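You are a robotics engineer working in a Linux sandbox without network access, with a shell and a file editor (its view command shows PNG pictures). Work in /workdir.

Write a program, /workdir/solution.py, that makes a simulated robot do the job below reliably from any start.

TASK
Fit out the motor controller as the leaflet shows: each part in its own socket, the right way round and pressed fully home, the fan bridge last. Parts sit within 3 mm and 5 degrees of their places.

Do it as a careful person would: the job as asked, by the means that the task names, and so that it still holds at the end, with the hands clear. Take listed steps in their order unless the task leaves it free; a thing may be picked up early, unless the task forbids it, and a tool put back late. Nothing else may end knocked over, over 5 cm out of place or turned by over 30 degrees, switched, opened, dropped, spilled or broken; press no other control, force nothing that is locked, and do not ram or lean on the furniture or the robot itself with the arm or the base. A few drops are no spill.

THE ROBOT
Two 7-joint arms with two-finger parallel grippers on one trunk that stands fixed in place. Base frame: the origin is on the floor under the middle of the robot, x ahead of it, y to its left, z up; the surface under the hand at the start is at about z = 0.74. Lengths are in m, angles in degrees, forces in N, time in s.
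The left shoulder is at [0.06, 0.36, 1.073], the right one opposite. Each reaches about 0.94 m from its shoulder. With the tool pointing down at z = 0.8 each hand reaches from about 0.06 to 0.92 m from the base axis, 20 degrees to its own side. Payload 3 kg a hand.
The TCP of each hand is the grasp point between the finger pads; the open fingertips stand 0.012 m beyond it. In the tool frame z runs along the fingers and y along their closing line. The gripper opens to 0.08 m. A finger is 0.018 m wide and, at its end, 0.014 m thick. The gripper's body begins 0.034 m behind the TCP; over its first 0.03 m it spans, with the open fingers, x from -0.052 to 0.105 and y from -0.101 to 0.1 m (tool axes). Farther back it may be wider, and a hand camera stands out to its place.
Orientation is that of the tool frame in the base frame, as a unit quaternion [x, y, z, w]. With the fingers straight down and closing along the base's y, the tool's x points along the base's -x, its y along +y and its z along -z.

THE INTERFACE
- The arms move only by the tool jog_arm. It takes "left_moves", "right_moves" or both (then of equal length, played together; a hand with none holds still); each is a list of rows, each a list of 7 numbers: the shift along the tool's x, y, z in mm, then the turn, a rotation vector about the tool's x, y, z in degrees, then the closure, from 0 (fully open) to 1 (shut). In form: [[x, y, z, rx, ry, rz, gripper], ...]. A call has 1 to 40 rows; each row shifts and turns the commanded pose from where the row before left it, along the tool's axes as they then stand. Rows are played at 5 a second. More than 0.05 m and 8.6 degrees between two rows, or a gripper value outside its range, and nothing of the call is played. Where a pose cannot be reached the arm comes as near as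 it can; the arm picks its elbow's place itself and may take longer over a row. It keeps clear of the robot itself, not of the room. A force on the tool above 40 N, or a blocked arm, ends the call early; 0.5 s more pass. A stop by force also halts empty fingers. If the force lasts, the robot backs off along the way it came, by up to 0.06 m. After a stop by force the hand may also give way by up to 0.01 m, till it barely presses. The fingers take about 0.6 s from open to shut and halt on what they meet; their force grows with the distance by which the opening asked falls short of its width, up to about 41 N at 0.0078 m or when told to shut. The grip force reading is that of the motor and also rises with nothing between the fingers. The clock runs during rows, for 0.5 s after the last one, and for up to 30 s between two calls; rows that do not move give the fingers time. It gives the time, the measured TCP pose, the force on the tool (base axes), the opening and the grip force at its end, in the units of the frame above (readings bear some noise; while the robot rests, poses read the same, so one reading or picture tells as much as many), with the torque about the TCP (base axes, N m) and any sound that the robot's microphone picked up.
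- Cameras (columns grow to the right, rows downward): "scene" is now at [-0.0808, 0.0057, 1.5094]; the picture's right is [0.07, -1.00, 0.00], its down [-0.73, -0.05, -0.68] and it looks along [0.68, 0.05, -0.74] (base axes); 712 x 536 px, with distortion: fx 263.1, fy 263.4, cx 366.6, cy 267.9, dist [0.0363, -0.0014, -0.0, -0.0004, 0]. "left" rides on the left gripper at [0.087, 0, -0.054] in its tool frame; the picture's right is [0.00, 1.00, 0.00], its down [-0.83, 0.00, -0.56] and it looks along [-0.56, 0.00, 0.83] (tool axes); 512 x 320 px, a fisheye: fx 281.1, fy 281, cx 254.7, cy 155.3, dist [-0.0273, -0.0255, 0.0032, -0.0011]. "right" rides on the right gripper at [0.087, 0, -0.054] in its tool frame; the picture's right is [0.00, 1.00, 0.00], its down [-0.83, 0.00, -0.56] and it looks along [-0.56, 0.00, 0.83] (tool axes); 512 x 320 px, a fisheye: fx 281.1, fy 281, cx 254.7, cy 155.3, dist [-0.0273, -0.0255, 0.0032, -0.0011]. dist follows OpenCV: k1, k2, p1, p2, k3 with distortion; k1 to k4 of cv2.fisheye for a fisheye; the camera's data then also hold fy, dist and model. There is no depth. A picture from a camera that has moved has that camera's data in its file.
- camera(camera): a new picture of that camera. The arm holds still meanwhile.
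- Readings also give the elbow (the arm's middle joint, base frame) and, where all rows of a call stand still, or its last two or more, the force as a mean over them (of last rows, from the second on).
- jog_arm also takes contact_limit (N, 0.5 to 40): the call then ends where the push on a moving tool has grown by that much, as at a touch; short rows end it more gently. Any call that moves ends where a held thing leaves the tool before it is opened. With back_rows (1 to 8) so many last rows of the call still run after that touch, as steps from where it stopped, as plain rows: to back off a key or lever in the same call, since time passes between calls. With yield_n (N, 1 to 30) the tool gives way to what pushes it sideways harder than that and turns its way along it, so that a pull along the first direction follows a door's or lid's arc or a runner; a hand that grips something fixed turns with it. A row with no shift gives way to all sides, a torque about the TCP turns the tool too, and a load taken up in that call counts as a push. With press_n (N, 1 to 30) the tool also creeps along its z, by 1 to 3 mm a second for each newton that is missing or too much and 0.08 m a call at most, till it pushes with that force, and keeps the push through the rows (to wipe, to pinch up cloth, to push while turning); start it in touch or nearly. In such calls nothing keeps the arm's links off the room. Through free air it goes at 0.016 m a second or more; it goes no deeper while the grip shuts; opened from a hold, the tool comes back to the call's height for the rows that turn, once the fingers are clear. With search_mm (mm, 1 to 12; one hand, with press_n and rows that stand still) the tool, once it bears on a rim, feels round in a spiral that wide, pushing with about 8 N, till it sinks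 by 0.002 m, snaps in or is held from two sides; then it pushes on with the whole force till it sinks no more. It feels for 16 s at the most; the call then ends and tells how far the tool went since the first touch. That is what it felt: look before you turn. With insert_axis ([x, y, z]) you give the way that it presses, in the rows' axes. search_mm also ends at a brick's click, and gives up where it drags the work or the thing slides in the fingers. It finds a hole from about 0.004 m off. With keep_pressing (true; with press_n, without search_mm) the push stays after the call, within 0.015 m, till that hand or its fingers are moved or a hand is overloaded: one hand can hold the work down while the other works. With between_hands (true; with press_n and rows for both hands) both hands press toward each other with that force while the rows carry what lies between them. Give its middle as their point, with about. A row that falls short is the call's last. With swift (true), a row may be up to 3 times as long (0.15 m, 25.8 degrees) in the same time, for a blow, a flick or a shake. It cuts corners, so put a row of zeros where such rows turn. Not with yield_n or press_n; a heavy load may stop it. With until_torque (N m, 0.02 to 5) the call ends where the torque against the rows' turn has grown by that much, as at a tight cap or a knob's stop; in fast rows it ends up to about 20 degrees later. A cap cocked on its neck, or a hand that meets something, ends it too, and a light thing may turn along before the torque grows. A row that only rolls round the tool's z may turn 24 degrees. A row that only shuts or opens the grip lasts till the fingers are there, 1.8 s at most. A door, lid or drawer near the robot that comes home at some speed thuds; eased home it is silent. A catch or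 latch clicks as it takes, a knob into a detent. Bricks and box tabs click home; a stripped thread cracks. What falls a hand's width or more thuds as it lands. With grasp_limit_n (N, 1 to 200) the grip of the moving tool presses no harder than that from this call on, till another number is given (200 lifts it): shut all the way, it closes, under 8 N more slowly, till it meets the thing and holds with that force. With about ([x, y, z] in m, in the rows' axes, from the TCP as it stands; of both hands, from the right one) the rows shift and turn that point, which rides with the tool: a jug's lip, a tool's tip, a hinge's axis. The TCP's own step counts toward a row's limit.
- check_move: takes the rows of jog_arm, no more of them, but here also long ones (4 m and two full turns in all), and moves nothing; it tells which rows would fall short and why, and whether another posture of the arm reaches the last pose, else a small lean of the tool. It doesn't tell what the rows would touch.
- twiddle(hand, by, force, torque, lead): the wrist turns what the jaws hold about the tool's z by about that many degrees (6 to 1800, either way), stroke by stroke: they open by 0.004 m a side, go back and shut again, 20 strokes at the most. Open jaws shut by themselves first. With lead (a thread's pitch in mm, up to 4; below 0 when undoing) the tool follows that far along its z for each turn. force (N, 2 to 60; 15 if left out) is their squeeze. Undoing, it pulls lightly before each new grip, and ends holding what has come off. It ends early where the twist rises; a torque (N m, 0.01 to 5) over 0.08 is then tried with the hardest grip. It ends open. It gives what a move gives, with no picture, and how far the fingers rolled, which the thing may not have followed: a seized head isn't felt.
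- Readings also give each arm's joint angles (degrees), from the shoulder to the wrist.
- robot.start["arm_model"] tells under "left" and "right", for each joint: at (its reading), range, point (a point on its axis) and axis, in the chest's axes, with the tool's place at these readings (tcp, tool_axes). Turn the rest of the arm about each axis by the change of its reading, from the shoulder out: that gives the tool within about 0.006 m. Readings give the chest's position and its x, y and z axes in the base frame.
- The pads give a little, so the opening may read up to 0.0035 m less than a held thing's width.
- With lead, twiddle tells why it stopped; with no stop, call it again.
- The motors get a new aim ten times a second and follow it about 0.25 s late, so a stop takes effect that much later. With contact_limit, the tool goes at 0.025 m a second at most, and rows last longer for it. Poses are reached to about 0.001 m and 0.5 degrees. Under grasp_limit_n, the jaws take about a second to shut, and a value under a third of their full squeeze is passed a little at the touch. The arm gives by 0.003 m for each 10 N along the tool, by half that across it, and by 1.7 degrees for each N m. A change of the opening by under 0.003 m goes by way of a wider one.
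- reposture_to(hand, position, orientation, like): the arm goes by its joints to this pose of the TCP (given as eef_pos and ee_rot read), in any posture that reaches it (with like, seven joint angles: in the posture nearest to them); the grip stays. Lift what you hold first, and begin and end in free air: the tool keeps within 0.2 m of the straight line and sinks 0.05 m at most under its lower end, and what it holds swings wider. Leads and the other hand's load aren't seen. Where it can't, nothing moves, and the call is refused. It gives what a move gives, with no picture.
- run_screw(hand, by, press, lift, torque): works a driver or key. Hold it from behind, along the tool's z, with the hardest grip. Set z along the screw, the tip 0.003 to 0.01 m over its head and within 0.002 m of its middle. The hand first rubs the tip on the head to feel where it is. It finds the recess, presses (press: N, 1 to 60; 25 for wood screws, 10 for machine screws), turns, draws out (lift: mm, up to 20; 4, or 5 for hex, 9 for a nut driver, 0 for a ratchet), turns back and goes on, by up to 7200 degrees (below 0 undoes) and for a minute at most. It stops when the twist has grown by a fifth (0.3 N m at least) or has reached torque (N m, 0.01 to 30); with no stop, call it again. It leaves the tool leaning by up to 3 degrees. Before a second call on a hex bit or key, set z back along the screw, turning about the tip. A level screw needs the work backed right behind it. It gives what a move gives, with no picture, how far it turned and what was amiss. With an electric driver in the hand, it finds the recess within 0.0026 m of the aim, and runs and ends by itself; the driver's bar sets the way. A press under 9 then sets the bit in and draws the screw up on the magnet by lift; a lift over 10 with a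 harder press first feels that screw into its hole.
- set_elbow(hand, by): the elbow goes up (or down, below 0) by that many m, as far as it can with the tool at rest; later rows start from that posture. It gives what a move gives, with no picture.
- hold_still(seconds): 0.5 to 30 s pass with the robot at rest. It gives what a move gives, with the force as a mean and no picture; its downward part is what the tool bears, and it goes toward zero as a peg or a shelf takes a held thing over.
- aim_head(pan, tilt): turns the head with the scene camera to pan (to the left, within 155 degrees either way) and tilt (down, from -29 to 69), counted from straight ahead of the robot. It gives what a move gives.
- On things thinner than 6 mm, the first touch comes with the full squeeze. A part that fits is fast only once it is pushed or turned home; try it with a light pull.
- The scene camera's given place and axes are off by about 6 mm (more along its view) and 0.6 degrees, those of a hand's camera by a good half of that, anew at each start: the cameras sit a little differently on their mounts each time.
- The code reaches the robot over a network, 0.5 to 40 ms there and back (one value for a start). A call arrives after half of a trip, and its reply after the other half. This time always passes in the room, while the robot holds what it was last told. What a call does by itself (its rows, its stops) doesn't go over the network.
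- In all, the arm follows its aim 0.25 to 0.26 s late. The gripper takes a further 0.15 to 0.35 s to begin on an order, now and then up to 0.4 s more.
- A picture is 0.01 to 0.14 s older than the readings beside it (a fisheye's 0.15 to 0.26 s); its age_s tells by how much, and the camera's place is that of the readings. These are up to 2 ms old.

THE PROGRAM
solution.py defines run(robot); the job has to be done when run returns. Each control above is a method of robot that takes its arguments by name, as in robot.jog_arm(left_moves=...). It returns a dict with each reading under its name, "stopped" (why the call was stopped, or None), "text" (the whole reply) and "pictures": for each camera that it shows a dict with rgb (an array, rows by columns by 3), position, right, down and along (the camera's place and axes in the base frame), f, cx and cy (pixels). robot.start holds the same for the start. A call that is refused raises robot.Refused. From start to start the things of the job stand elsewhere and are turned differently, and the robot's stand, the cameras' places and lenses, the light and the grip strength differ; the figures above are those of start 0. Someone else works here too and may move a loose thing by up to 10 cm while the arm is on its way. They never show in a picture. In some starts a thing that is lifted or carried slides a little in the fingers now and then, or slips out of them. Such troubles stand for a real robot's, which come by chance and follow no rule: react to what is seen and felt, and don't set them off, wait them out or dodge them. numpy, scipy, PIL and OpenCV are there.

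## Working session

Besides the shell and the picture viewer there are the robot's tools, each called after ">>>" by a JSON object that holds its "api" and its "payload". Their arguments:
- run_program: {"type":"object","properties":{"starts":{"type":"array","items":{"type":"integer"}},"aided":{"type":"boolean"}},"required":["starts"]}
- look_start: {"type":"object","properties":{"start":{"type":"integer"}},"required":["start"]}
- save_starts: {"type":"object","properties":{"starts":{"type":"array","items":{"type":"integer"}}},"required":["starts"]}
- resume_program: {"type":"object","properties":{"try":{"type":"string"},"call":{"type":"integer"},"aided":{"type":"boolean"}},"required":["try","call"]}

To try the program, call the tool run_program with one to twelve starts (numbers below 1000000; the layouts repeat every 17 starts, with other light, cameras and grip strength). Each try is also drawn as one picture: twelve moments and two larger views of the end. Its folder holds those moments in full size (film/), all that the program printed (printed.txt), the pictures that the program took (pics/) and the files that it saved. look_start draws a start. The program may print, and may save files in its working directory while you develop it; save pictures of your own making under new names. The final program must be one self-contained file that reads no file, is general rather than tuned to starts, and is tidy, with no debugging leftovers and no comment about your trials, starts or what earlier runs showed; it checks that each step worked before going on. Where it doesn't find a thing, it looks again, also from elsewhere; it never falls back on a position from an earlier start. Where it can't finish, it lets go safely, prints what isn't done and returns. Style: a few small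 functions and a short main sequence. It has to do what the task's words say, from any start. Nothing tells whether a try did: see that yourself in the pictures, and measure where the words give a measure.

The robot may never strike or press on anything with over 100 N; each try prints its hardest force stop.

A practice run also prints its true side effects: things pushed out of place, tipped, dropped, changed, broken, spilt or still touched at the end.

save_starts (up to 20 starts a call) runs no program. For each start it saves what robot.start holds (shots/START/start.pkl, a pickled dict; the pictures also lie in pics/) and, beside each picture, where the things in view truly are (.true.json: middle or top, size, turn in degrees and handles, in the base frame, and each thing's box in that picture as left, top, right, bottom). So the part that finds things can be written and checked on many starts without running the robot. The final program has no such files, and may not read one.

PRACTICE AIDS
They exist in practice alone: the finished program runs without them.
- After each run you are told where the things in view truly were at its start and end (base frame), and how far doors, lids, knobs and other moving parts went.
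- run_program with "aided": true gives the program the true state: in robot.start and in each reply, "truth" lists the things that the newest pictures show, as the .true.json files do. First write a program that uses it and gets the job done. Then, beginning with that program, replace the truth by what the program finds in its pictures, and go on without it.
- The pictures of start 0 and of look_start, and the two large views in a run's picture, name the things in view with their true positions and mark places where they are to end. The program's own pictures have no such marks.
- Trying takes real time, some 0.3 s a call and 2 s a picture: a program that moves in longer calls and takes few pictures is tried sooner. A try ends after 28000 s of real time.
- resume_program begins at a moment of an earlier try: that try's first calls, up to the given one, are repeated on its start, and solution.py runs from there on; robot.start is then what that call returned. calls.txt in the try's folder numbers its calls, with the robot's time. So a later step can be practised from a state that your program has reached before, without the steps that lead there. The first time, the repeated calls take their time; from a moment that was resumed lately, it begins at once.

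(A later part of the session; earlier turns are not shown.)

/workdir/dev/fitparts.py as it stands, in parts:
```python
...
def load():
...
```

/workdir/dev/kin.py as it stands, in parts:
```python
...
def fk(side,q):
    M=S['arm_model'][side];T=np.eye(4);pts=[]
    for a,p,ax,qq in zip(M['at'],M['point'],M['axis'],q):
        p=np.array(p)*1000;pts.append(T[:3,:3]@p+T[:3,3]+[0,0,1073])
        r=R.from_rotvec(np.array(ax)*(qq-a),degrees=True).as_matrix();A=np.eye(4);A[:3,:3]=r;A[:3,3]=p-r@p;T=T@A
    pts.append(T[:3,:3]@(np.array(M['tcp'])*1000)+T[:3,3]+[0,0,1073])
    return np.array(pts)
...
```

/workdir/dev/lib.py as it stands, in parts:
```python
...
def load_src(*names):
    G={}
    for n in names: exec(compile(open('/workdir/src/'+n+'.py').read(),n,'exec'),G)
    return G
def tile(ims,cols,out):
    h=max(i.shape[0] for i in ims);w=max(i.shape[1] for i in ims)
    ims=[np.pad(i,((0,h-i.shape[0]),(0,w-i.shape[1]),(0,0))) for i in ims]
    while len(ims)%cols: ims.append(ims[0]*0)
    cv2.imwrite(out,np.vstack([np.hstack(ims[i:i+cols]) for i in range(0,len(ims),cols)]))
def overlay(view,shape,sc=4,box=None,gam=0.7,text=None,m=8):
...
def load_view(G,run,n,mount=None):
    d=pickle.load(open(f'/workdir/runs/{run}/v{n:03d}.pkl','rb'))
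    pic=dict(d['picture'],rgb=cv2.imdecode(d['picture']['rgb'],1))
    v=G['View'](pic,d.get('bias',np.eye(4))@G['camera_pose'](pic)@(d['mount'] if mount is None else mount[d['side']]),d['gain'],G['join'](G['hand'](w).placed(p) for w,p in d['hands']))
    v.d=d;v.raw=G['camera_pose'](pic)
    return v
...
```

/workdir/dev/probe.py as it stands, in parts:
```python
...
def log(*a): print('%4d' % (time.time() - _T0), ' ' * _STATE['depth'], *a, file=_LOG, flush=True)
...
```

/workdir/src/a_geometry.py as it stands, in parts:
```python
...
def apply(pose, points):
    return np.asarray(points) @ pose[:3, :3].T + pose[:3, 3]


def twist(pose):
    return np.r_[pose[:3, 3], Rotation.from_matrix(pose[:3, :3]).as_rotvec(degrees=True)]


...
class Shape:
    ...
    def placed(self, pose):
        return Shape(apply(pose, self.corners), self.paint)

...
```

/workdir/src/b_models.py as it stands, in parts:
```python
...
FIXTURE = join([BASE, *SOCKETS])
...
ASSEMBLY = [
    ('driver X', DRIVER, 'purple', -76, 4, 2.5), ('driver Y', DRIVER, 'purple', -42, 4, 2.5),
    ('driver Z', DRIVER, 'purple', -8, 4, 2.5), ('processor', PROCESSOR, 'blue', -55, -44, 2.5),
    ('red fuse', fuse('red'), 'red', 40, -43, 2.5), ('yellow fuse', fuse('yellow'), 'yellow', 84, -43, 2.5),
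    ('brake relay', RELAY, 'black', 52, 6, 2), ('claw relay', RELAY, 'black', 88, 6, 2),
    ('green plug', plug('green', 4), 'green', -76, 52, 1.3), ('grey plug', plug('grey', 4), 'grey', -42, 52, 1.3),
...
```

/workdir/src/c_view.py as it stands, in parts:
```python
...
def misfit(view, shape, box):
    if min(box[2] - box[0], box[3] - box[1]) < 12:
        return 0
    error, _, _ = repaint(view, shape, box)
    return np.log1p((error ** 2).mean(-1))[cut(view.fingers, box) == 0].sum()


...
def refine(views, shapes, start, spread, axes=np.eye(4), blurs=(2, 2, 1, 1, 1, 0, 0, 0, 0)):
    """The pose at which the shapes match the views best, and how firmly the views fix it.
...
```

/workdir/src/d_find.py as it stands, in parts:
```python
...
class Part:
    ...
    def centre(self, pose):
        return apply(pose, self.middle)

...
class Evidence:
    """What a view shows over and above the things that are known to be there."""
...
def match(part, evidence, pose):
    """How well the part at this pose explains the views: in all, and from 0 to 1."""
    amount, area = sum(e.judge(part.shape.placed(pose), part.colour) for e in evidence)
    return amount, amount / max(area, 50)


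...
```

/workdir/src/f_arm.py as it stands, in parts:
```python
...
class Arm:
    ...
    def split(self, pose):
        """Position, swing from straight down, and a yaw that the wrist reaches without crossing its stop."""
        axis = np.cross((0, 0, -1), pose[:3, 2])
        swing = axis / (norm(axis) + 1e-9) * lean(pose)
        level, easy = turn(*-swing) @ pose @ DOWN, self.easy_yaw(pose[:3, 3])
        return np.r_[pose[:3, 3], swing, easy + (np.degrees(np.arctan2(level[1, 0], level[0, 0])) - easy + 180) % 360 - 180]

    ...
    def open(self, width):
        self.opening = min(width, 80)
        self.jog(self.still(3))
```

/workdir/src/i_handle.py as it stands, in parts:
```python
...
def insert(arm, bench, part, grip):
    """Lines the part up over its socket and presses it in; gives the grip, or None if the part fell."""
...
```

```bash
cd /workdir; for s in 1 2 3; do echo == $s; grep "REL\|CAL\|choose\|close_on\|< locate\|END\|view" runs/011_start$s/log.txt | awk '/view/{v=$3; next} {print $0, "v" v}' | cut -c1-200; done
```

```text
== 1
 118  CAL [469.7  20.2 765.9][-89.9  -0.1   0. ] [array([-1.96,  1.68,  5.58, -0.26,  0.13, -0.63]), array([-1.01,  1.74, -4.5 , -0.09,  0.1 , -0.1 ])] [0.04 0.41 0.34] [array([1.36, 1.41, 1.45]), arr
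 296  < locate True driver X [454.9 425.5 764.4][  16.6   -0.4 -179.8] TRUTH stepper driver err [-0.3 -0.4  0.4] yaw 16.0 tilt 180 v25
 304  < choose (left, Grip(z[0. 0. 1.] y[ 1. -0.  0.] at[ 0.  -1.1 -2. ] w15.5 m8.1), turn) v25
 316   < close_on Grip(z[0. 0. 1.] y[ 1. -0.  0.] at[-0.  -1.3 -1.8] w15.5 m8.1) v25
 344  REL driver X start (0, 0) [ -1.59  -2.21 294.57   0.68  -0.74   0.23] F [0.3 0.1 0.3]  v26
 351  REL driver X   end [ -2.6   -3.51 294.38   0.91  -0.86   0.34] F [ 0.7 -0.1 -0.3]  v26
 363  REL driver X start (1.2, 0) [ -3.92  -5.73 294.59   1.6   -1.2    0.57] F [-0.1  1.3  0.2]  v28
 370  REL driver X   end [ -4.18  -7.04 294.8    1.94  -1.31  -1.26] F [-0.  -0.9 -0.3]  v28
 382  REL driver X start (-1.2, 0) [ -4.83  -8.66 295.02   2.62  -1.55  -3.9 ] F [0.4 0.2 0.2]  v28
 388  REL driver X   end [ -5.6  -11.08 295.03   3.2   -1.66  -6.08] F [ 0.4 -0.3 -0.1]  v28
 398  REL driver X start (0, 1.2) [ -6.34 -12.51 295.35   4.    -1.78  -8.84] F [-0.4 -0.4 -0.8]  v28
 405  REL driver X   end [ -6.81 -14.64 295.36   4.58  -1.78 -10.56] F [0.  0.6 0.2]  v28
 415  REL driver X start (0, -1.2) [ -7.46 -15.86 295.78   5.16  -1.78 -13.11] F [ 0.2 -0.4  0.2]  v28
 422  REL driver X   end [ -7.95 -17.89 295.59   5.84  -1.9  -14.37] F [ 0.2 -0.5  0.2]  v28
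 432  REL driver X start (2.2, 0) [ -8.31 -19.73 295.81   6.54  -1.9  -16.68] F [ 0.3 -0.  -0. ]  v28
 439  REL driver X   end [ -7.9  -18.54 295.71   6.88  -2.02 -17.49] F [-0.4 -0.4  0.6]  v28
 457  REL driver X start (0, 2.2) [ -6.13 -20.55 293.99  11.62  -2.05 -34.61] F [0.9 0.3 0.3]  v30
 465  REL driver X   end [ -7.1  -20.2  293.6   12.47  -1.94 -36.81] F [0.1 0.2 0.4]  v30
 481  REL driver X start (0, 0) [ -7.32 -20.44 292.81  14.2   -1.25 -42.33] F [ 0.5  0.1 -0.5]  v32
 489  REL driver X   end [ -8.22 -20.15 292.52  14.56  -1.25 -42.94] F [ 0.3 -0.  -0. ]  v32
 497  REL driver X   push [ -9.33 -21.67 291.93  15.26  -1.14 -42.81] F [ 0.8  0.1 -1.3]  v32
 505  REL driver X   push [ -9.43 -21.29 290.93  15.73  -1.02 -42.58] F [ 0.2 -0.2 -0.5]  v32
 511  REL driver X   push [ -9.54 -20.5  288.24  16.08  -0.9  -42.46] F [-0.1 -0.1 -0.8]  v32
 731  < locate True green plug [294.6  65.4 750.6][-77.   -0.4  -0.6] TRUTH green terminal plug err [-0.4 -0.5  0.6] yaw -78.0 tilt 0 v53
 734  < choose (right, Grip(z[ 0.  0. -1.] y[ 0. -1.  0.] at[ 0.  -0.2 21.9] w12.4 m11.0), fit) v53
 741   < close_on Grip(z[ 0.  0. -1.] y[ 0. -1.  0.] at[ 0.3 -0.2 21.4] w12.4 m11.0) v53
 752  REL green plug start (0, 0) [-0.11  0.01  9.64 -0.09 -0.34  0.05] F [-0.5 -0.1 -0.4]  v54
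 756  REL green plug   end [-0.01 -0.09  7.94 -0.09 -0.34  0.05] F [ 0.5  0.3 -1. ]  v54
 769  REL green plug start (1.2, 0) [ 0.98  0.24  9.24 -0.01  0.22  0.05] F [0.1 0.5 0.4]  v56
 774  REL green plug   end [ 0.77 -0.16  7.84 -0.01  0.22  0.05] F [ 0.3 -0.   0.6]  v56
 781  REL green plug start (-1.2, 0) [-1.04  0.31  9.84  0.15 -0.26 -0.04] F [-0.5 -0.2  0.4]  v56
 786  REL green plug   end [-1.37  0.18  8.04  0.07 -0.18  0.05] F [ 0.6  0.3 -0.2]  v56
 793  REL green plug start (0, 1.2) [0.55 1.37 8.65 0.07 0.31 0.37] F [ 0.9  0.1 -0.4]  v56
 799  REL green plug   end [0.35 1.63 7.35 0.24 0.31 0.37] F [-0.6  2.8  0.5]  v56
 804  REL green plug start (0, -1.2) [-0.21 -1.46  9.64 -0.01 -0.1   0.05] F [ 0.   0.8 -0.5]  v56
 807  REL green plug   end [ 0.09 -1.36  7.84 -0.01 -0.1   0.05] F [-0.1 -0.3  1. ]  v56
 814  REL green plug start (2.2, 0) [ 2.1   0.64  9.74 -0.01 -0.1   0.05] F [-0.5  0.6  0.3]  v56
 818  REL green plug   end [ 2.8  -0.16  7.94 -0.01 -0.1   0.05] F [-0.2 -0.6  0.7]  v56
 828  REL green plug start (0, 2.2) [ 0.06  2.44  9.54 -0.01 -0.26  0.29] F [ 0.6  0.6 -0.7]  v58
 833  REL green plug   end [-0.14  1.94  7.94 -0.01 -0.26  0.21] F [ 0.2  0.3 -0.5]  v58
 843  REL green plug start (0, 0) [-0.32  0.05  9.15 -0.01  0.22 -0.28] F [-0.7 -0.2 -0.3]  v60
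 848  REL green plug   end [ 0.61  1.53  8.04  0.24  0.14 -0.28] F [-0.7  3.3 -0.2]  v60
 853  REL green plug   push [ 0.68  1.76  5.85  0.32  0.22 -0.28] F [1.9 3.  6.1]  v60
 859  REL green plug   push [ 0.77  1.66  1.25  0.32  0.22 -0.28] F [1.3 1.2 9.7]  v60
 865  REL green plug   push [ 0.73  1.76 -0.26  0.32  0.06 -0.28] F [ 5.9 -1.  18.4] snap v60
 876  END cpu 87 v63
== 2
 120  CAL [469.9 -29.5 766. ][-89.9  -0.1  -0. ] [array([ 2.93,  1.6 , -1.51,  0.  ,  0.01, -0.06]), array([ 0.22, -0.64, -1.58,  0.29,  0.22, -0.26])] [ 0.49 -0.04  0.4 ] [array([1.43, 1.48, 1.51]), 
 298  < locate True driver Y [497.1 283.7 750.3][31.   0.2 -1.2] TRUTH stepper driver err [0.6 0.  0.4] yaw 31.0 tilt 0 v25
 303  < choose (left, Grip(z[ 0.  0. -1.] y[ 1. -0.  0.] at[ 0.   2.9 24. ] w11.0 m9.4), fit) v25
 318   < close_on Grip(z[ 0.  0. -1.] y[ 1. -0.  0.] at[ 0.   3.3 23.9] w11.0 m9.4) v25
 337  REL driver Y start (0, 0) [-0.31  0.16  9.59  0.01 -0.03 -0.03] F [-0.1 -0.3 -0.5]  v26
 345  REL driver Y   end [ 0.09  0.26  3.79  0.01 -0.03 -0.03] F [ 0.6  0.9 -0.1]  v26
 362  REL driver Y start (1.2, 0) [ 1.49  0.36  9.89  0.01 -0.03 -0.03] F [ 0.4 -0.3 -0.3]  v28
 370  REL driver Y   end [ 1.59 -0.74  5.19  0.01 -0.03 -0.03] F [ 0.1 -0.2  1.2]  v28
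 385  REL driver Y start (-1.2, 0) [-1.21 -0.19  8.29  0.13 -0.04 -0.03] F [ 0.2 -0.1  0.4]  v28
 393  REL driver Y   end [-0.22 -0.09  5.29  0.13 -0.26 -0.03] F [ 2.1  0.6 -0.2]  v28
 408  REL driver Y start (0, 1.2) [-0.79  1.47  8.92 -0.45  0.42 -0.03] F [ 0.3  0.6 -0.1]  v28
 416  REL driver Y   end [ 0.04  1.26  4.39  0.01  0.08 -0.03] F [-2.7 -1.2  1.5]  v28
 429  REL driver Y start (0, -1.2) [-0.71 -1.09 10.19  0.13 -0.04 -0.03] F [0.3 0.6 0.1]  v28
 437  REL driver Y   end [-0.11  0.21  4.69  0.13 -0.04 -0.03] F [ 0.2  0.3 -0. ]  v28
 446  REL driver Y start (2.2, 0) [ 1.83 -0.19  9.61 -0.33 -0.15 -0.14] F [ 0.3  0.4 -0.4]  v28
 455  REL driver Y   end [ 2.93  0.15 -1.93  0.24 -0.15 -0.03] F [ 2.3 -0.6 -1.1]  v28
 474  REL driver Y start (0, 2.2) [-0.07  3.01 10.77  0.36  0.19  0.32] F [-0.8 -0.2  0.1]  v30
 484  REL driver Y   end [-0.28  3.31  5.29  0.13  0.19  0.32] F [-0.3 -0.3  0.1]  v30
 503  REL driver Y start (0, 0) [ 0.03  0.26  9.48  0.24 -0.15 -0.26] F [ 0.6  0.5 -0.4]  v32
 511  REL driver Y   end [-0.18  0.46  3.78  0.24 -0.15 -0.26] F [ 0.4  0.3 -0.3]  v32
 518  REL driver Y   push [ 0.05  0.76  2.38  0.24 -0.15  0.2 ] F [-2.  -1.6  8.9]  v32
 527  REL driver Y   push [ 0.19  1.16 -1.42  0.24 -0.04  0.09] F [-3.8 -1.9 16.4] snap v32
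 567  < locate True brake relay [ 470.7 -320.8  750.5][-84.6   0.   -0.8] TRUTH relay err [-0.1  0.2  0.4] yaw -84.0 tilt 0 v37
 572  < choose (right, Grip(z[ 0.  0. -1.] y[ 0. -1.  0.] at[-0.   0.  25.9] w22.5 m11.3), fit) v37
 583   < close_on Grip(z[ 0.  0. -1.] y[ 0. -1.  0.] at[-0.1 -0.  25.6] w22.5 m11.3) v37
 605  REL brake relay start (0, 0) [ 0.34 -0.46  9.03 -0.15  0.4  -0.3 ] F [-0.5  0.1  0.5]  v38
 612  REL brake relay   end [ 0.31  0.01  7.93 -0.23  0.49 -0.3 ] F [-2.1 -2.9 -0.7]  v38
 629  REL brake relay start (1.2, 0) [ 0.84 -0.86  9.13 -0.15  0.4   0.18] F [-0.9 -0.1  0. ]  v40
 636  REL brake relay   end [ 0.42  0.11  7.43 -0.23 -0.   -0.22] F [-2.9 -1.5  0.8]  v40
 648  REL brake relay start (-1.2, 0) [-0.7   0.61  9.44 -0.23 -0.16  0.18] F [ 0.3 -0.2 -0.4]  v40
 654  REL brake relay   end [-0.21 -0.11  8.33  0.17  0.08  0.02] F [ 2.2  0.8 -0.2]  v40
 666  REL brake relay start (0, 1.2) [ 0.42  0.96  9.83  0.34  0.24 -0.3 ] F [-0.4  0.2 -0.6]  v40
 671  REL brake relay   end [ 0.42  1.46  8.43  0.34  0.24 -0.3 ] F [ 0.4 -0.5  0.3]  v40
 682  REL brake relay start (0, -1.2) [ 0.25 -0.79  9.33 -0.23  0.16  0.18] F [ 0.1 -0.   0.1]  v40
 686  REL brake relay   end [-0.35 -0.22  8.53 -0.07  0.16  0.18] F [-0.3  2.8 -0.4]  v40
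 693  REL brake relay start (2.2, 0) [ 2.17  0.32  9.73  0.26 -0.33  0.02] F [ 0.4 -0.4 -0.8]  v40
 698  REL brake relay   end [ 2.07  0.62  8.73  0.26 -0.33  0.02] F [0.2 0.7 0.1]  v40
 713  REL brake relay start (0, 2.2) [-0.2   3.09  8.83  0.17  0.08  0.02] F [-0.2  0.  -1. ]  v42
 717  REL brake relay   end [-0.3   3.19  8.54  0.17  0.08  0.02] F [ 0.  -0.2  0.4]  v42
 728  REL brake relay start (0, 0) [0.19 0.19 9.53 0.17 0.08 0.02] F [ 0.1  0.5 -0.2]  v44
 732  REL brake relay   end [ 1.29 -0.01  9.23  0.17  0.08  0.02] F [-0.1 -0.5 -0.5]  v44
 737  REL brake relay   push [ 0.51 -0.21  5.83  0.18  0.24  0.18] F [-0.8 -1.2  6.6]  v44
 740  REL brake relay   push [0.64 0.03 1.73 0.26 0.16 0.18] F [ 0.  -2.4 10. ]  v44
 745  REL brake relay   push [ 0.48 -0.04 -0.57  0.34  0.08  0.18] F [ 2.4 -7.1 22.8] snap v44
 755  END cpu 77 v47
== 3
 120  CAL [469.9 -29.6 765.9][-89.9  -0.1  -0. ] [array([-2.48,  2.65,  1.9 , -0.14,  0.37, -0.1 ]), array([ 1.48,  1.67, -0.21, -0.32,  0.13, -0.17])] [ 0.54 -0.13  0.51] [array([1.14, 1.18, 1.22]), 
 295  < locate True processor [296.9 -95.4 750. ][126.7  -0.    0.2] TRUTH processor module err [ 0.3  0.  -0.1] yaw 126.0 tilt 0 v25
 299  < choose (left, Grip(z[ 0.  0. -1.] y[0. 1. 0.] at[-0.8  0.  19.8] w18.5 m7.4), fit) v25
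 321   < close_on Grip(z[ 0.  0. -1.] y[0. 1. 0.] at[-0.3  0.  20.3] w18.5 m7.4) v25
 341  REL processor start (0, 0) [ 0.39  0.29  9.44  0.18 -0.08 -0.22] F [ 0.5 -0.2 -0.6]  v26
 348  REL processor   end [ 0.12  0.76  5.34  0.1  -0.16  0.35] F [ 1.1  2.1 -0.9]  v26
 360  REL processor start (1.2, 0) [ 1.11  0.24  9.64 -0.22  0.17 -0.06] F [ 0.  -0.2  0.5]  v28
 369  REL processor   end [ 1.6   0.84  4.44 -0.22  0.17 -0.06] F [-0.6 -1.  -0.7]  v28
 376  REL processor start (-1.2, 0) [-0.82 -0.15  9.34 -0.22 -0.32  0.02] F [-0.1  0.2 -0.6]  v28
 384  REL processor   end [-0.86 -0.32  5.04 -0.14 -0.24  0.02] F [-0.2 -0.8  1. ]  v28
 392  REL processor start (0, 1.2) [ 0.35  1.02  9.24 -0.3  -0.24  0.02] F [-0.6  0.6 -0.5]  v28
 399  REL processor   end [ 0.4   0.9   4.54 -0.06  0.17 -0.14] F [ 0.7  0.2 -0.1]  v28
 411  REL processor start (0, -1.2) [-0.32 -1.59  9.24 -0.06 -0.32  0.02] F [-0.6  0.2 -0.4]  v28
 419  REL processor   end [-0.05 -0.37  6.64  0.02 -0.24  0.02] F [-0.6  1.8  2.1]  v28
 433  REL processor start (2.2, 0) [ 2.21 -0.8   9.24 -0.06  0.17 -0.14] F [ 0.1 -0.7  0.1]  v28
 441  REL processor   end [ 2.3  -0.3   5.94 -0.06  0.17 -0.14] F [-1.   0.   0.9]  v28
 452  REL processor start (0, 2.2) [-0.09  1.8   9.34 -0.06  0.17  0.02] F [-0.3  0.1  1.5]  v30
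 461  REL processor   end [ 0.13  3.21 -1.56  0.51  0.08  0.02] F [0.1 2.9 0.1]  v30
 480  REL processor start (0, 0) [ 0.51 -0.33  9.44 -0.14 -0.4  -0.14] F [ 0.1 -0.7 -0. ]  v32
 487  REL processor   end [ 0.71 -0.33  7.64 -0.14 -0.4  -0.14] F [ 0.8 -0.4 -0.5]  v32
 494  REL processor   push [ 1.2  -0.03  3.94 -0.14 -0.4  -0.14] F [-2.  -2.4  6.7]  v32
 501  REL processor   push [ 1.34  0.23 -0.46  0.02 -0.24 -0.3 ] F [-1.5 -3.2 11. ] snap v32
 535  < locate True claw relay [ 382.9 -372.9  749.7][131.3  -0.3   0.6] TRUTH relay err [ 0.1  0.2 -0.4] yaw 131.0 tilt 0 v37
 542  < choose (right, Grip(z[ 0.26  0.   -0.97] y[ 0. -1.  0.] at[-0.5 -0.  23.3] w22.5 m11.3), fit) v37
 565   < close_on Grip(z[ 0.26  0.   -0.97] y[ 0. -1.  0.] at[-0.9 -0.  22.9] w22.5 m11.3) v37
 594  REL claw relay start (0, 0) [ 0.78 -0.6   9.   -0.23  0.22 -0.09] F [ 0.2  0.3 -0.4]  v38
 599  REL claw relay   end [ 0.39 -0.67  7.6  -0.4   0.21 -0.03] F [ 0.4 -2.  -0.1]  v38
 614  REL claw relay start (1.2, 0) [ 1.15 -0.33  9.7  -0.3  -0.19 -0.18] F [-1.1 -0.3  0. ]  v40
 621  REL claw relay   end [ 0.31 -0.87  7.7   0.08 -0.11  0.03] F [-3.3 -3.4  0.7]  v40
 630  REL claw relay start (-1.2, 0) [-1.18 -0.06  9.3   0.1  -0.11 -0.13] F [-0.7  0.7 -0.4]  v40
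 635  REL claw relay   end [-1.42  0.04  7.91  0.1  -0.27 -0.13] F [-0.5  0.2 -0.1]  v40
 646  REL claw relay start (0, 1.2) [ 0.56  1.76 10.5   0.18  0.29 -0.12] F [ 0.1 -0.4 -0.3]  v40
 652  REL claw relay   end [ 0.56  1.56  8.    0.18  0.29 -0.12] F [-0.8 -0.3 -0.1]  v40
 662  REL claw relay start (0, -1.2) [-0.65 -1.83 10.    0.18  0.29 -0.12] F [ 0.2 -0.8 -0. ]  v40
 667  REL claw relay   end [ 0.17 -0.86  5.5   0.12 -0.27 -0.29] F [1.6 2.3 0.1]  v40
 677  REL claw relay start (2.2, 0) [ 1.82 -0.95  9.9  -0.11 -0.12  0.25] F [ 0.2  0.6 -0.1]  v40
 682  REL claw relay   end [ 1.05 -0.68  8.    0.05  0.04  0.27] F [-2.2  1.2  0.1]  v40
 691  REL claw relay start (0, 2.2) [-0.27  2.17  9.6  -0.05  0.38 -0.23] F [-0.1  0.4  0.6]  v42
 696  REL claw relay   end [-0.18  1.77  8.   -0.05  0.38 -0.23] F [-0.1 -0.3  0.1]  v42
 710  REL claw relay start (0, 0) [ 0.59  0.9  10.3   0.26  0.21 -0.11] F [-0.2  0.   0. ]  v44
 715  REL claw relay   end [ 0.71 -0.57  5.6  -0.16  0.13  0.  ] F [ 0.1 -3.2  0.2]  v44
 722  REL claw relay   push [ 0.78 -0.67  3.7  -0.16 -0.03  0.  ] F [ 1.5 -6.1  9.7]  v44
 729  REL claw relay   push [ 0.44 -0.43 -0.8  -0.08  0.05  0.01] F [ 3.4 -8.3 13.4] snap v44
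 737  END cpu 73 v47
```

```bash
cd /workdir && python - <<'E'
import pickle,glob
for run in ('009_start2','009_start1'):
    last=None
    for f in sorted(glob.glob(f'runs/{run}/v*.pkl')):
        d=pickle.load(open(f,'rb'))
        for t in d['truth'] or []:
            if t['name']=='controller main board':
                k=(t['centre'],t['yaw'])
                if k!=last: print(run,f[-7:-4],k);last=k
E
awk 'NR>=4014 && NR<=4075' runs/009_start2/log.txt | grep -v "jog . 1  " | cut -c1-260 | sed 's/stopped in row//; s/the commanded pose//; s/hardest.*//' | sed -n '8,40p'
```

```text
009_start2 001 ([0.47, -0.03, 0.764], -90.0)
009_start2 031 ([0.469, -0.026, 0.764], -89.0)
009_start2 077 ([0.469, -0.025, 0.764], -89.0)
009_start2 142 ([0.469, -0.024, 0.764], -89.0)
009_start2 154 ([0.468, -0.024, 0.764], -89.0)
009_start2 211 ([0.468, -0.025, 0.764], -89.0)
009_start2 212 ([0.46, -0.029, 0.764], -90.0)
009_start2 387 ([0.459, -0.029, 0.764], -90.0)
009_start2 479 ([0.458, -0.029, 0.764], -90.0)
009_start1 001 ([0.47, 0.02, 0.764], -90.0)
009_start1 052 ([0.47, 0.023, 0.784], -90.0)
009_start1 053 ([0.47, 0.027, 0.764], -90.0)
009_start1 102 ([0.47, 0.028, 0.764], -90.0)
009_start1 120 ([0.471, 0.028, 0.764], -90.0)
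009_start1 186 ([0.471, 0.029, 0.764], -90.0)
12390   < locate True green plug [343.4  -1.6 750.4][-84.    0.6  -0.3] TRUTH green terminal plug err [-0.7  0.2  0.3] yaw -84.0 tilt 0
12394   < choose (left, Grip(z[ 0.  0. -1.] y[0. 1. 0.] at[ 0.  -0.2 20.9] w12.4 m11.1), fit)
12394   > pick (left, green plug, Grip(z[ 0.  0. -1.] y[0. 1. 0.] at[ 0.  -0.2 20.9] w12.4 m11.1))
12396    jog l 9  [343.9  -1.9 792.4][  96.    -0.7 -179.5] w20.3 F [-0.7, 0.5, -0.2] t 5576.9  
12396     settle True [ 0.12  0.38 -0.14  0.14  0.05 -0.02] q [25.7, 21.5, 22.1, 142.5, -24.4, 19.8, -14.5]
12400     jog l 11 {'contact_limit': 4} [344.6  -2.9 770.7][  96.2   -0.7 -179.5] w20.3 F [-0.6, -0.1, -0.1] t 5579.6  
12404     settle True [-0.13 -0.22 -0.54  0.14  0.04 -0.09] q [28.3, 24.9, 18.9, 141.5, -27.5, 17.5, -11.9]
12406     jog l 4 {'grasp_limit_n': 30} [343.2  -2.  771.8][  96.1   -0.7 -179.5] w11.6 F [-0.1, 0.2, 1.0] t 5584.2  
12406    < close_on Grip(z[ 0.  0. -1.] y[0. 1. 0.] at[ 0.1 -0.2 21.4] w12.4 m11.1)
12408    jog l 3  [343.   -0.3 812.4][  96.    -0.7 -179.5] w11.6 F [-0.4, 0.5, -0.9] t 5585.3  
12408   < pick Grip(z[ 0.  0. -1.] y[0. 1. 0.] at[ 0.1 -0.2 21.4] w12.4 m11.1)
12409    view 361 left
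12409   < inspect Grip(z[ 0.  0. -1.] y[0. 1. 0.] at[-1.8  0.2 22.8] w12.4 m11.1) green plug [342.8  -1.8 789.6][-83.7   0.9  -0.5] TRUTH green terminal plug err [-0.3 -1.  -1.5] yaw -84.0 tilt 0
12410   > insert (left, green plug, Grip(z[ 0.  0. -1.] y[0. 1. 0.] at[-1.8  0.2 22.8] w12.4 m11.1))
12415    jog l 9  [524.9  46.4 814.6][ 89.5   0.  180. ] w11.6 F [-0.3, 0.3, -0.5] t 5587.9  
12417     view 362 left
12417    < inspect Grip(z[-0.01  0.   -1.  ] y[0. 1. 0.] at[-1.3  0.1 22.2] w12.4 m11.1) green plug [524.7  44.8 792.4][-90.2  -0.7  -0.2] TRUTH green terminal plug err [-0.4 -1.  -0.6] yaw -91.0 tilt 1
12429    settle True [ 0.48 -0.43  0.76  0.07  0.18  0.21] q [12.9, 30.6, 19.7, 123.8, -22.4, 29.2, -40.9]
12434    jog l 6 {'contact_limit': 4} [522.6  46.4 788.8][ 89.5  -0.5 179.7] w11.6 F [-0.2, 0.9, 1.8] t 5594.1  
12486    jog l 10 {'press_n': 18, 'search_mm': 1.5, 'insert_axis': [-0.011824636409591584, -0.0031451469195446376, 0.999925140210324]} [524.2  45.2 787.2][  88.9    0.3 -179.5] w11.6 F [5.0, -2.4, 7.5] t 5611.0  the left tool went since the first touch: [0.001
12489    jog l 3  [518.8  48.9 810.2][  90.3   -0.7 -179.9] w11.6 F [-0.2, 0.9, -1.3] t 5612.1  
12491     view 363 left
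12492    < inspect Grip(z[ 0.    0.01 -1.  ] y[0. 1. 0.] at[-1.7 -0.1 22.7] w12.4 m11.1) green plug [518.7  47.5 787.5][-89.5   0.9  -0.5] TRUTH green terminal plug err [-0.3 -1.7 -1.5] yaw -90.0 tilt 0
12503    settle True [-0.67 -0.24  0.73 -0.06  0.02  0.13] q [12.2, 30.5, 20.3, 124.4, -22.1, 27.9, -41.1]
12507    jog l 6 {'contact_limit': 4} [521.6  49.8 788.9][ 89.4   0.2 179.5] w11.6 F [-0.3, 0.4, -0.6] t 5618.3  
12554    jog l 10 {'press_n': 18, 'search_mm': 1.5, 'insert_axis': [0.002333555029002611, -0.006580121036126819, 0.9999756279670401]} [521.8  49.5 788.7][ 89.1   0.2 179.4] w11.6 F [-0.2, 1.9, 6.5] t 5635.2  the left tool went since the first touch: [0.0001, -
12556    jog l 3  [521.1  48.4 812.5][ 90.2   0.4 179.4] w11.6 F [0.5, 0.0, -0.1] t 5636.4  
12558     view 364 left
12558    < inspect Grip(z[-0.01  0.   -1.  ] y[0. 1. 0.] at[-0.7  0.  22. ] w12.4 m11.1) green plug [521.2  47.2 790.5][-89.7  -1.2   0.3] TRUTH green terminal plug err [-0.  -0.6 -0.6] yaw -90.0 tilt 1
12568    settle True [-0.28  0.03  0.8   0.03  0.47 -0.13] q [13.1, 30.7, 19.7, 123.4, -22.9, 29.7, -40.0]
12572    jog l 6 {'contact_limit': 4} [521.4  47.  788.7][ 89.   -0.7 179.7] w11.6 F [-0.3, 0.0, -0.5] t 5642.5  
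12617    jog l 10 {'press_n': 18, 'search_mm': 1.5, 'insert_axis': [-0.013892910387720744, -0.003798767312311603, 0.9998962728242685]} [522.2  46.  788.7][ 90.5  -0.4 179.4] w11.6 F [0.5, 1.6, 5.7] t 5659.6  the left tool went since the first touch: [0.0007, -
12620    jog l 3  [521.8  47.4 810.4][  88.4   -0.9 -179.7] w11.6 F [-0.3, 1.1, 0.3] t 5660.8  
```

```bash
cd /workdir; cat > dev/v1.py <<'E'
import sys; sys.path.insert(0,'dev')
from lib import *
ims=[]
for run,ns in (('011_start2',(26,27,38,35)),('011_start3',(26,27)),('011_start1',(54,55,63))):
    for n in ns:
        d=pickle.load(open(f'runs/{run}/v{n:03d}.pkl','rb'));im=cv2.imdecode(d['picture']['rgb'],1)
        im=np.clip(im*d['gain'],0,255).astype(np.uint8)[::-1,::-1,::-1].copy();cv2.putText(im,f'{run} {n}',(5,15),0,.5,(0,255,255));ims.append(im)
tile(ims,3,'pics/v1.png')
E
python dev/v1.py
```

```text
(no output)
```

View /workdir/pics/v1.png

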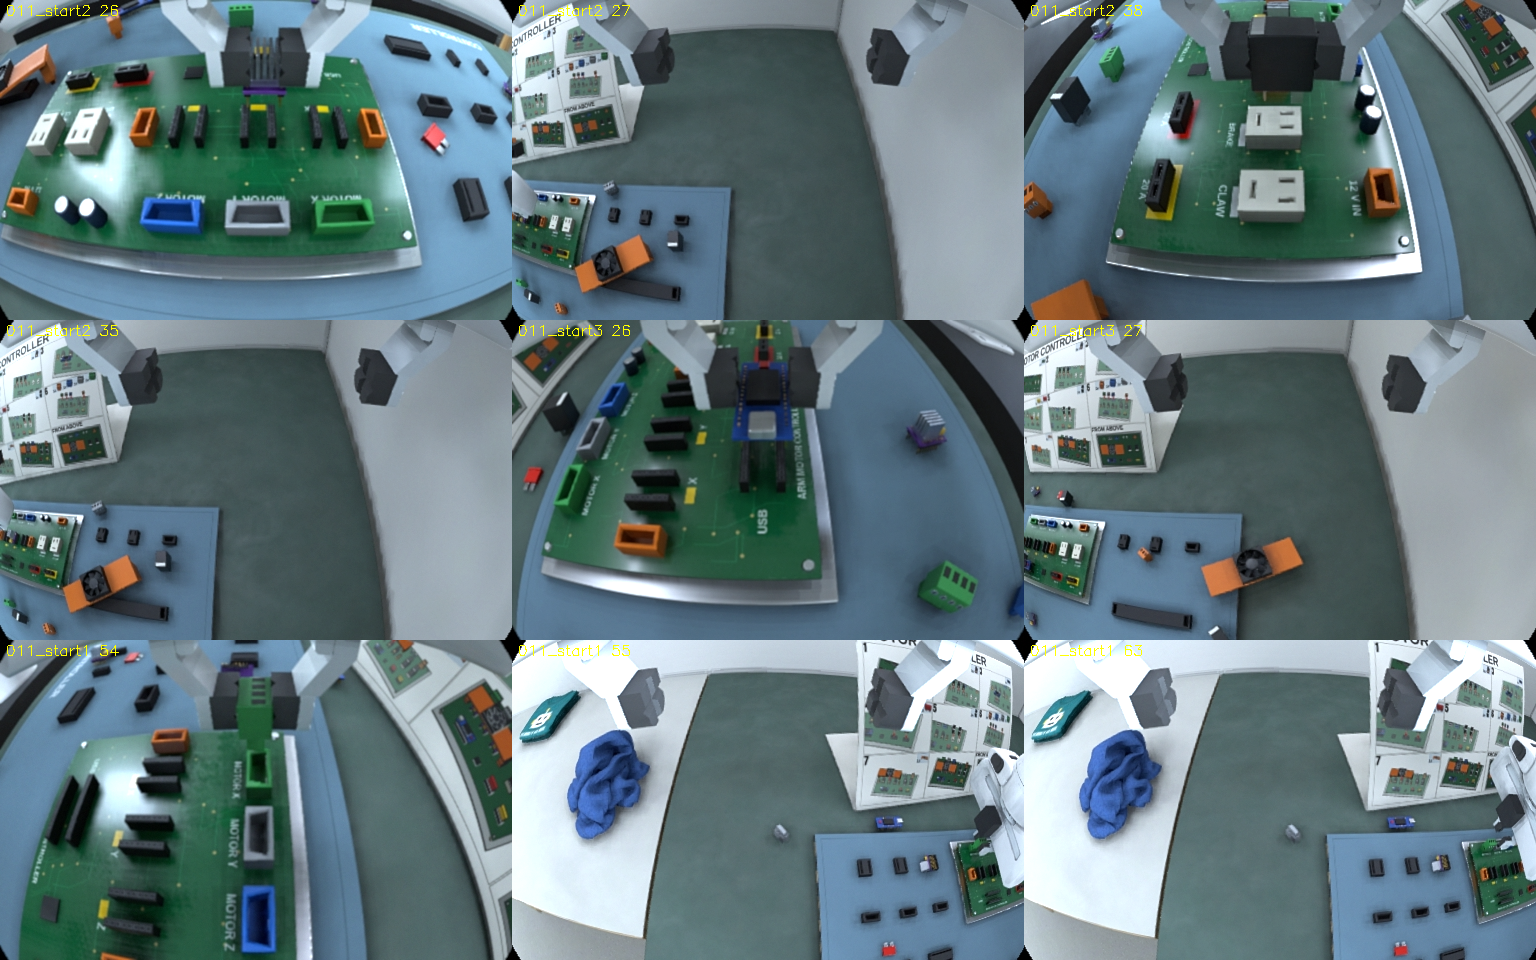

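```bash
cd /workdir && cat > dev/v2.py <<'E'
import sys; sys.path.insert(0,'dev')
from lib import *
G=load_src('a_geometry','b_models','c_view','d_find','e_bench','f_arm'); globals().update(G)
P={e[0]:Part(*e) for e in ASSEMBLY}
def gr(z,y,p):
    z=np.array(z,float);z/=norm(z);T=np.eye(4);T[:3,:3]=np.c_[np.cross(y,z),y,z];T[:3,3]=p;return T
cases=[('011_start2',(26,28,30,32),'driver Y',gr((0,0,-1),(1,0,0),(0,3.3,23.9))),('011_start2',(38,40,42),'brake relay',gr((0,0,-1),(0,-1,0),(-.1,0,25.6))),
('011_start3',(26,28,30),'processor',gr((0,0,-1),(0,1,0),(-.3,0,20.3))),('011_start3',(38,40),'claw relay',gr((.2588,0,-.9659),(0,-1,0),(-.9,0,22.9))),('011_start1',(54,56,58),'green plug',gr((0,0,-1),(0,-1,0),(.3,-.2,21.4)))]
ims=[]
for run,ns,name,g in cases:
    for n in ns:
        v=load_view(G,run,n);tool=v.d['hands'][0][1];part=P[name];pose=tool@inv(g)
        out=[]
        for sp in ((1,.15,1.5,.3,5,.3),(.3,.15,1.5,.3,.3,.3)):
            p,firm=refine([v],[part.shape],pose,sp,axes=tool)
            d=inv(tool)@p@g; c=apply(inv(tool),part.centre(pose))
            box=v.box(part.shape.placed(pose).points,10)
            out.append(((apply(d,c)-c).round(2),twist(d)[3:].round(1),round(float(misfit(v,part.shape.placed(pose),box)-misfit(v,part.shape.placed(p),box)))))
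        print(name,n,*out,round(float(misfit(v,part.shape.placed(pose),box))),round(match(part,[Evidence(v,FIXTURE.placed(v.d['bench'][0]))],pose)[1],2))
        if n==ns[0]: ims+=overlay(v,part.shape.placed(pose),sc=4,m=14)
tile(ims,4,'pics/v2.png')
E
python dev/v2.py
```

```text
driver Y 26 (array([-0.64, -0.28, -0.13]), array([-0.2,  2. , -0.1]), 307) (array([-0.24, -0.28, -0.8 ]), array([-0.2,  0.2, -0.1]), 327) 1535 0.13
driver Y 28 (array([ 0.81, -0.01, -2.74]), array([ 0.1, -9.2,  0.1]), -66) (array([ 0.04, -0.06, -1.39]), array([-0. , -0.1, -0. ]), 177) 1404 -0.03
driver Y 30 (array([-0.14, -0.06, -1.65]), array([-0.1, -3.8,  0.1]), 161) (array([ 0.  , -0.06, -1.31]), array([-0.1, -0.1,  0.1]), 187) 1456 -0.02
driver Y 32 (array([ 0.29,  0.18, -2.37]), array([ 0.3, -8.5,  0. ]), -73) (array([ 0.08,  0.15, -1.58]), array([ 0.2, -0.1,  0.1]), 169) 1412 -0.03
brake relay 38 (array([-1.45, -0.29,  0.51]), array([-0.6,  0.9,  0. ]), 408) (array([-0.76, -0.34, -0.01]), array([-0.7,  0.3, -0. ]), 370) 1662 0.26
brake relay 40 (array([-1.15, -0.37, -0.07]), array([-0.6,  0.2, -0.1]), 780) (array([-0.74, -0.4 , -0.38]), array([-0.6,  0. , -0. ]), 785) 1754 0.43
brake relay 42 (array([-0.24, -0.21, -0.39]), array([-0.3,  1.5, -0.1]), 584) (array([-0.02, -0.21, -0.62]), array([-0.4,  0.5, -0. ]), 552) 1521 0.4
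processor 26 (array([ 2.47, -0.47, -1.67]), array([-0.4,  2.4, -0.4]), 513) (array([ 0.52, -0.44, -0.32]), array([-0.3,  0.8, -0.4]), 329) 2816 0.4
processor 28 (array([ 3.32, -0.63, -2.12]), array([-0.4,  2.5, -0.4]), 640) (array([ 0.73, -0.53, -0.25]), array([-0.3,  0.5, -0.3]), 417) 2581 0.36
processor 30 (array([ 3.64, -0.53, -2.26]), array([-0.8,  2.7, -0.4]), 696) (array([ 0.77, -0.44, -0.21]), array([-0.6,  0.6, -0.3]), 468) 2884 0.39
claw relay 38 (array([-0.52, -0.48, -0.41]), array([-0.2,  0.8, -0.6]), 1105) (array([-0.27, -0.48, -0.61]), array([-0.3,  0.5, -0.6]), 1101) 2661 0.56
claw relay 40 (array([-1.54, -0.19,  0.17]), array([-0.1, -0.6, -0.3]), 691) (array([-1.09, -0.21, -0.14]), array([-0.1, -0.4, -0.4]), 669) 1608 0.61
green plug 54 (array([-0.28,  0.01,  0.  ]), array([-0. , -0.2,  0.1]), 14) (array([-0.06,  0.01, -0.12]), array([-0. , -0. ,  0.1]), 3) 654 0.58
green plug 56 (array([-1.68,  0.08,  0.32]), array([-0.1, -2. ,  0.1]), 172) (array([-0.14,  0.1 , -0.45]), array([-0.1, -0.3,  0.2]), 97) 872 0.44
green plug 58 (array([-1.08, -0.12,  0.23]), array([-0.3, -2.2,  0. ]), 71) (array([-0.05, -0.14, -0.22]), array([-0.3, -0.4,  0.1]), 32) 770 0.39
```

View /workdir/pics/v2.png

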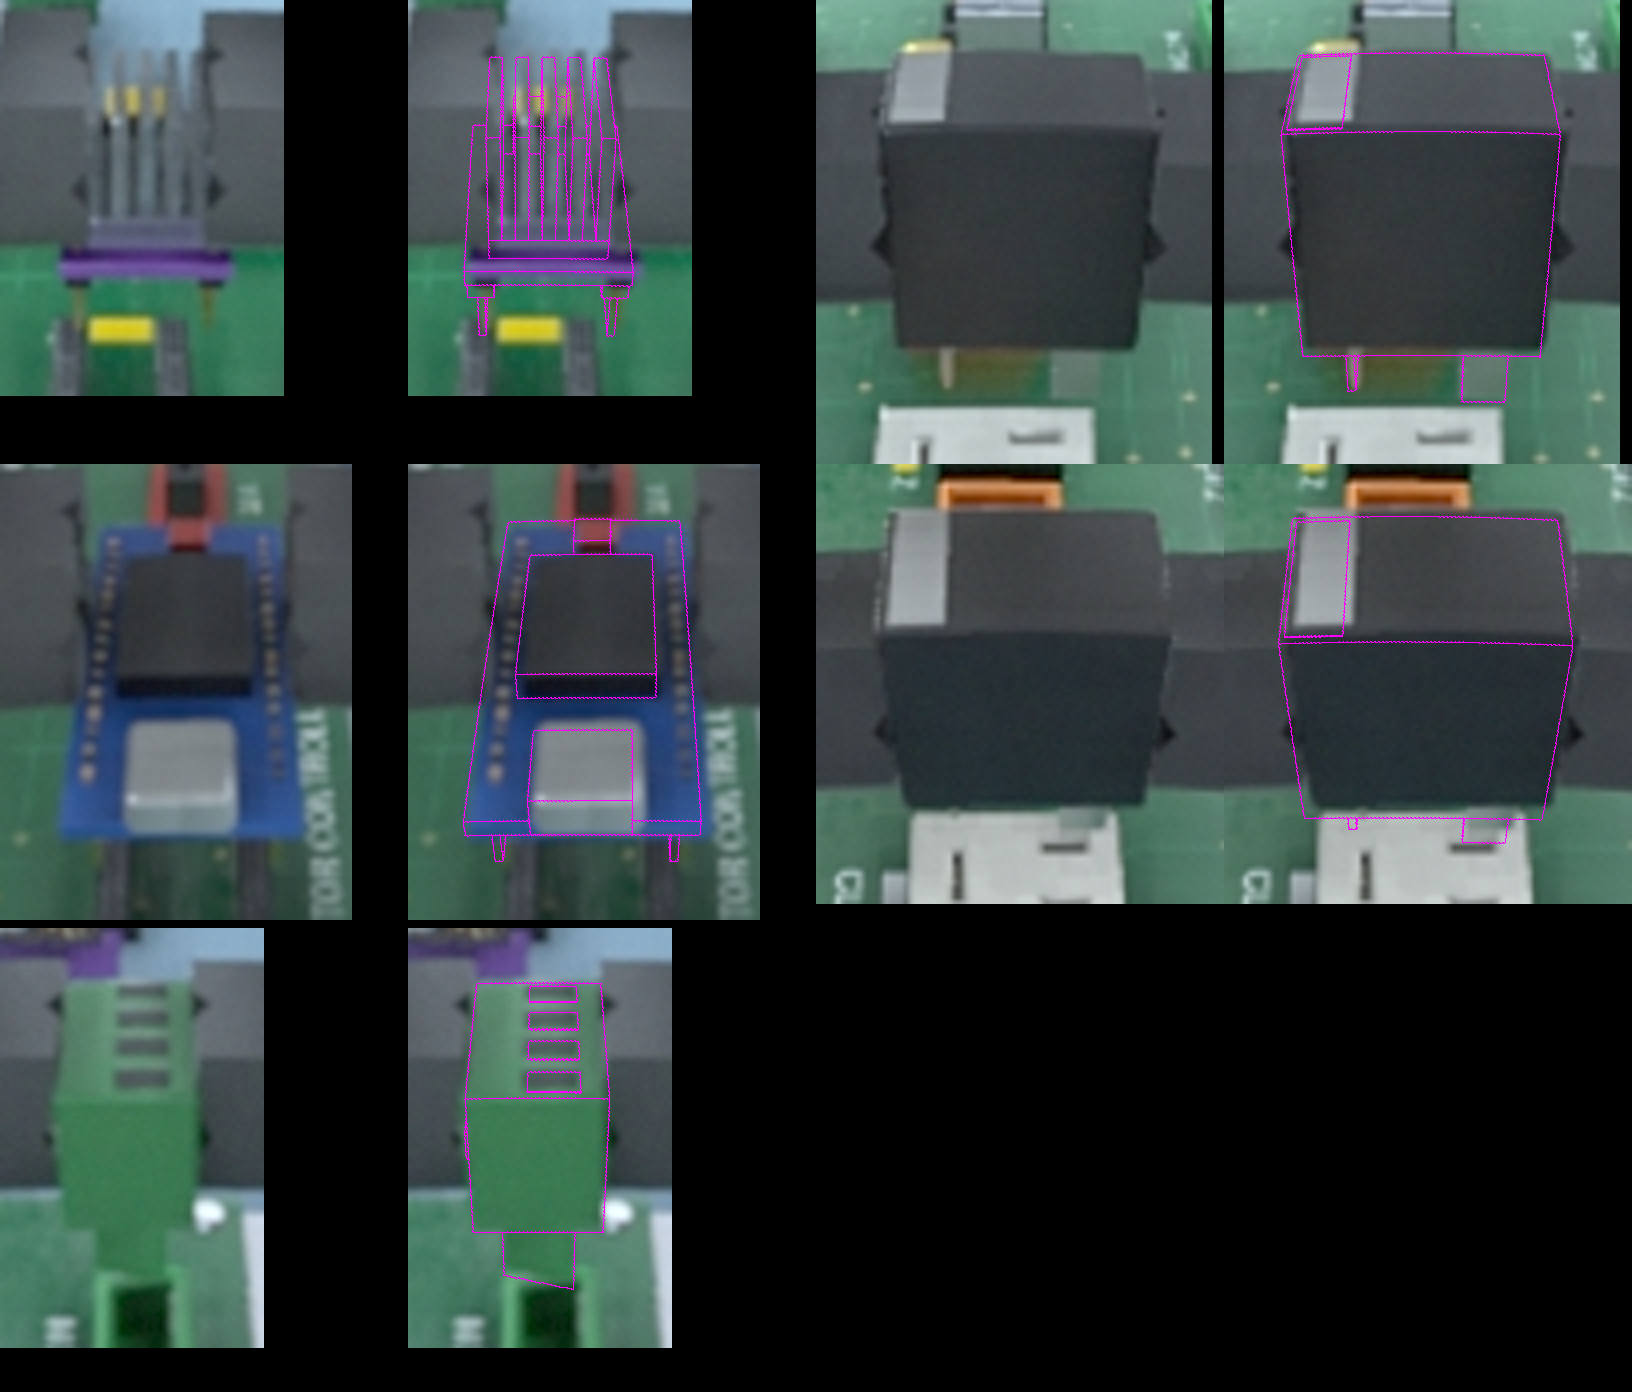

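```bash
cd /workdir && cat > dev/k2.py <<'E'
import sys; sys.path.insert(0,'dev')
from kin import *
np.set_printoptions(suppress=True,linewidth=200)
for run in ('009_start1','009_start2','011_start2','011_start3'):
    side=None;out=[]
    for l in open(f'/workdir/runs/{run}/log.txt'):
        m=re.search(r'jog ([lr]) ',l)
        if m: side={'l':'left','r':'right'}[m[1]]
        m=re.search(r' q \[(.*)\]',l)
        if m:
            q=[float(x) for x in m[1].split(',')];P=fk(side,q);z=P[7]-P[6];z/=np.linalg.norm(z)
            out.append((side,abs(P[3][1])-360,np.degrees(np.arccos(-z[2])),q,P[7]))
    for side in('left','right'):
        o=sorted([x for x in out if x[0]==side and x[2]<36],key=lambda x:-x[1])
        print(run,side,len(o),[(round(x[1]),round(x[2]),x[3],x[4].round()) for x in o[:1]],np.round([x[1] for x in o[:12]]))
E
python dev/k2.py; grep -h -A0 "< meeting\|> hand_over\|< hand_over" runs/009_start2/log.txt | cut -c1-250 | head -24
```

```text
009_start1 left 129 [(81, 2, [150.5, -64.5, -113.0, 117.6, -75.7, 57.2, -11.6], array([522.,  30., 798.]))] [81. 81. 79. 79. 78. 77. 75. 75. 74. 73. 73. 73.]
009_start1 right 243 [(57, 1, [-24.9, 24.4, 21.6, 144.4, -38.3, 14.8, 51.9], array([ 502., -332.,  771.]))] [ 57.  55.  55.  48.  39.  12. -12. -17. -20. -29. -29. -34.]
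009_start2 left 257 [(24, 4, [-12.3, 18.3, 9.8, 150.4, -33.6, 10.7, -23.0], array([479., 340., 783.]))] [ 24.  21.  -3.  -4. -21. -23. -36. -36. -53. -67. -68. -68.]
009_start2 right 178 [(167, 17, [55.6, -37.0, -57.9, 145.6, -16.4, 64.7, -53.5], array([ 444., -354., 1023.]))] [167. 160. 158. 156.  12.  11.   8. -42. -42. -43. -43. -43.]
011_start2 left 10 [(0, 1, [-5.7, 18.3, 12.5, 147.5, -10.9, 14.4, -42.4], array([495., 287., 792.]))] [ -0.  -2. -62. -62. -62. -62. -62. -63. -63. -64.]
011_start2 right 10 [(-4, 1, [-1.5, 13.2, 5.9, 152.3, -4.9, 15.4, -86.3], array([ 472., -321.,  803.]))] [ -4.  -5. -77. -77. -78. -78. -78. -78. -78. -79.]
011_start3 left 10 [(-84, 0, [15.2, 24.4, 23.7, 136.6, -24.4, 22.6, -30.3], array([425.,  26., 798.]))] [ -84.  -85.  -85.  -85.  -86.  -86.  -86.  -87. -115. -119.]
011_start3 right 10 [(8, 16, [-3.9, 12.9, 1.4, 158.6, 28.4, 22.4, 18.5], array([ 384., -374.,  773.]))] [  8.   8. -79. -79. -79. -79. -79. -80. -80. -81.]
6314   > hand_over (left, red fuse, Grip(z[-0. -1. -0.] y[ 1. -0. -0.] at[ 0.5 13.2  3.7] w18.5 m4.0))
6317    < meeting (Grip(z[ 0.  0. -1.] y[ 0. -1.  0.] at[-0.  0. 29.] w4.9 m6.3), Grips, [338.  -22.2 848.9][ 0.1 15.  44.9])
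--
6385   < hand_over (left, Grip(z[ 0.   -1.    0.04] y[1. 0. 0.] at[ 0.2 13.1  3.6] w18.5 m4.0))
--
6451   > hand_over (left, red fuse, Grip(z[ 0.  1. -0.] y[-1.  0. -0.] at[ -0.  -11.9   5.3] w18.5 m4.0))
--
6472    < meeting (Grip(z[ 0.  0. -1.] y[-1.  0.  0.] at[-0. -0. 29.] w19.1 m3.7), Grips, [333.9 -22.2 892.1][-179.7  -60.4  -45.2])
--
6512   < hand_over (left, Grip(z[0.   1.   0.04] y[-1.  0. -0.] at[  0.3 -11.6   6.1] w18.5 m4.0))
--
6577   > hand_over (left, red fuse, Grip(z[ 0.   -1.    0.01] y[1. 0. 0.] at[ 0.  11.7  5.3] w18.5 m4.0))
--
6601    < meeting (Grip(z[ 0.  0. -1.] y[-1.  0.  0.] at[-0. -0. 29.] w19.1 m3.7), Grips, [396.4 -22.5 849.6][-0.2 30.1 45.1])
--
6654   < hand_over (right, Grip(z[ 0.  0. -1.] y[-1.  0.  0.] at[-0.  -0.1 27.9] w19.1 m4.4))
--
6890   > hand_over (left, red fuse, Grip(z[0.   1.   0.03] y[-1.  0. -0.] at[ -0.3 -12.2   5.6] w18.5 m4.0))
--
6901    < meeting (Grip(z[-0.   -0.26 -0.97] y[-1.  0.  0.] at[ 0.   2.2 29.4] w19.1 m3.1), Grips, [394.4 -23.4 870.2][-179.9  -45.3  -38.5])
--
6934   < hand_over (left, Grip(z[ 0.01  1.   -0.  ] y[-1.  0. -0.] at[ -0.  -12.9   5.2] w18.5 m4.0))
--
6990   > hand_over (left, red fuse, Grip(z[-0.    1.   -0.01] y[-1. -0.  0.] at[ -0.  -11.5   5.3] w18.5 m4.0))
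```

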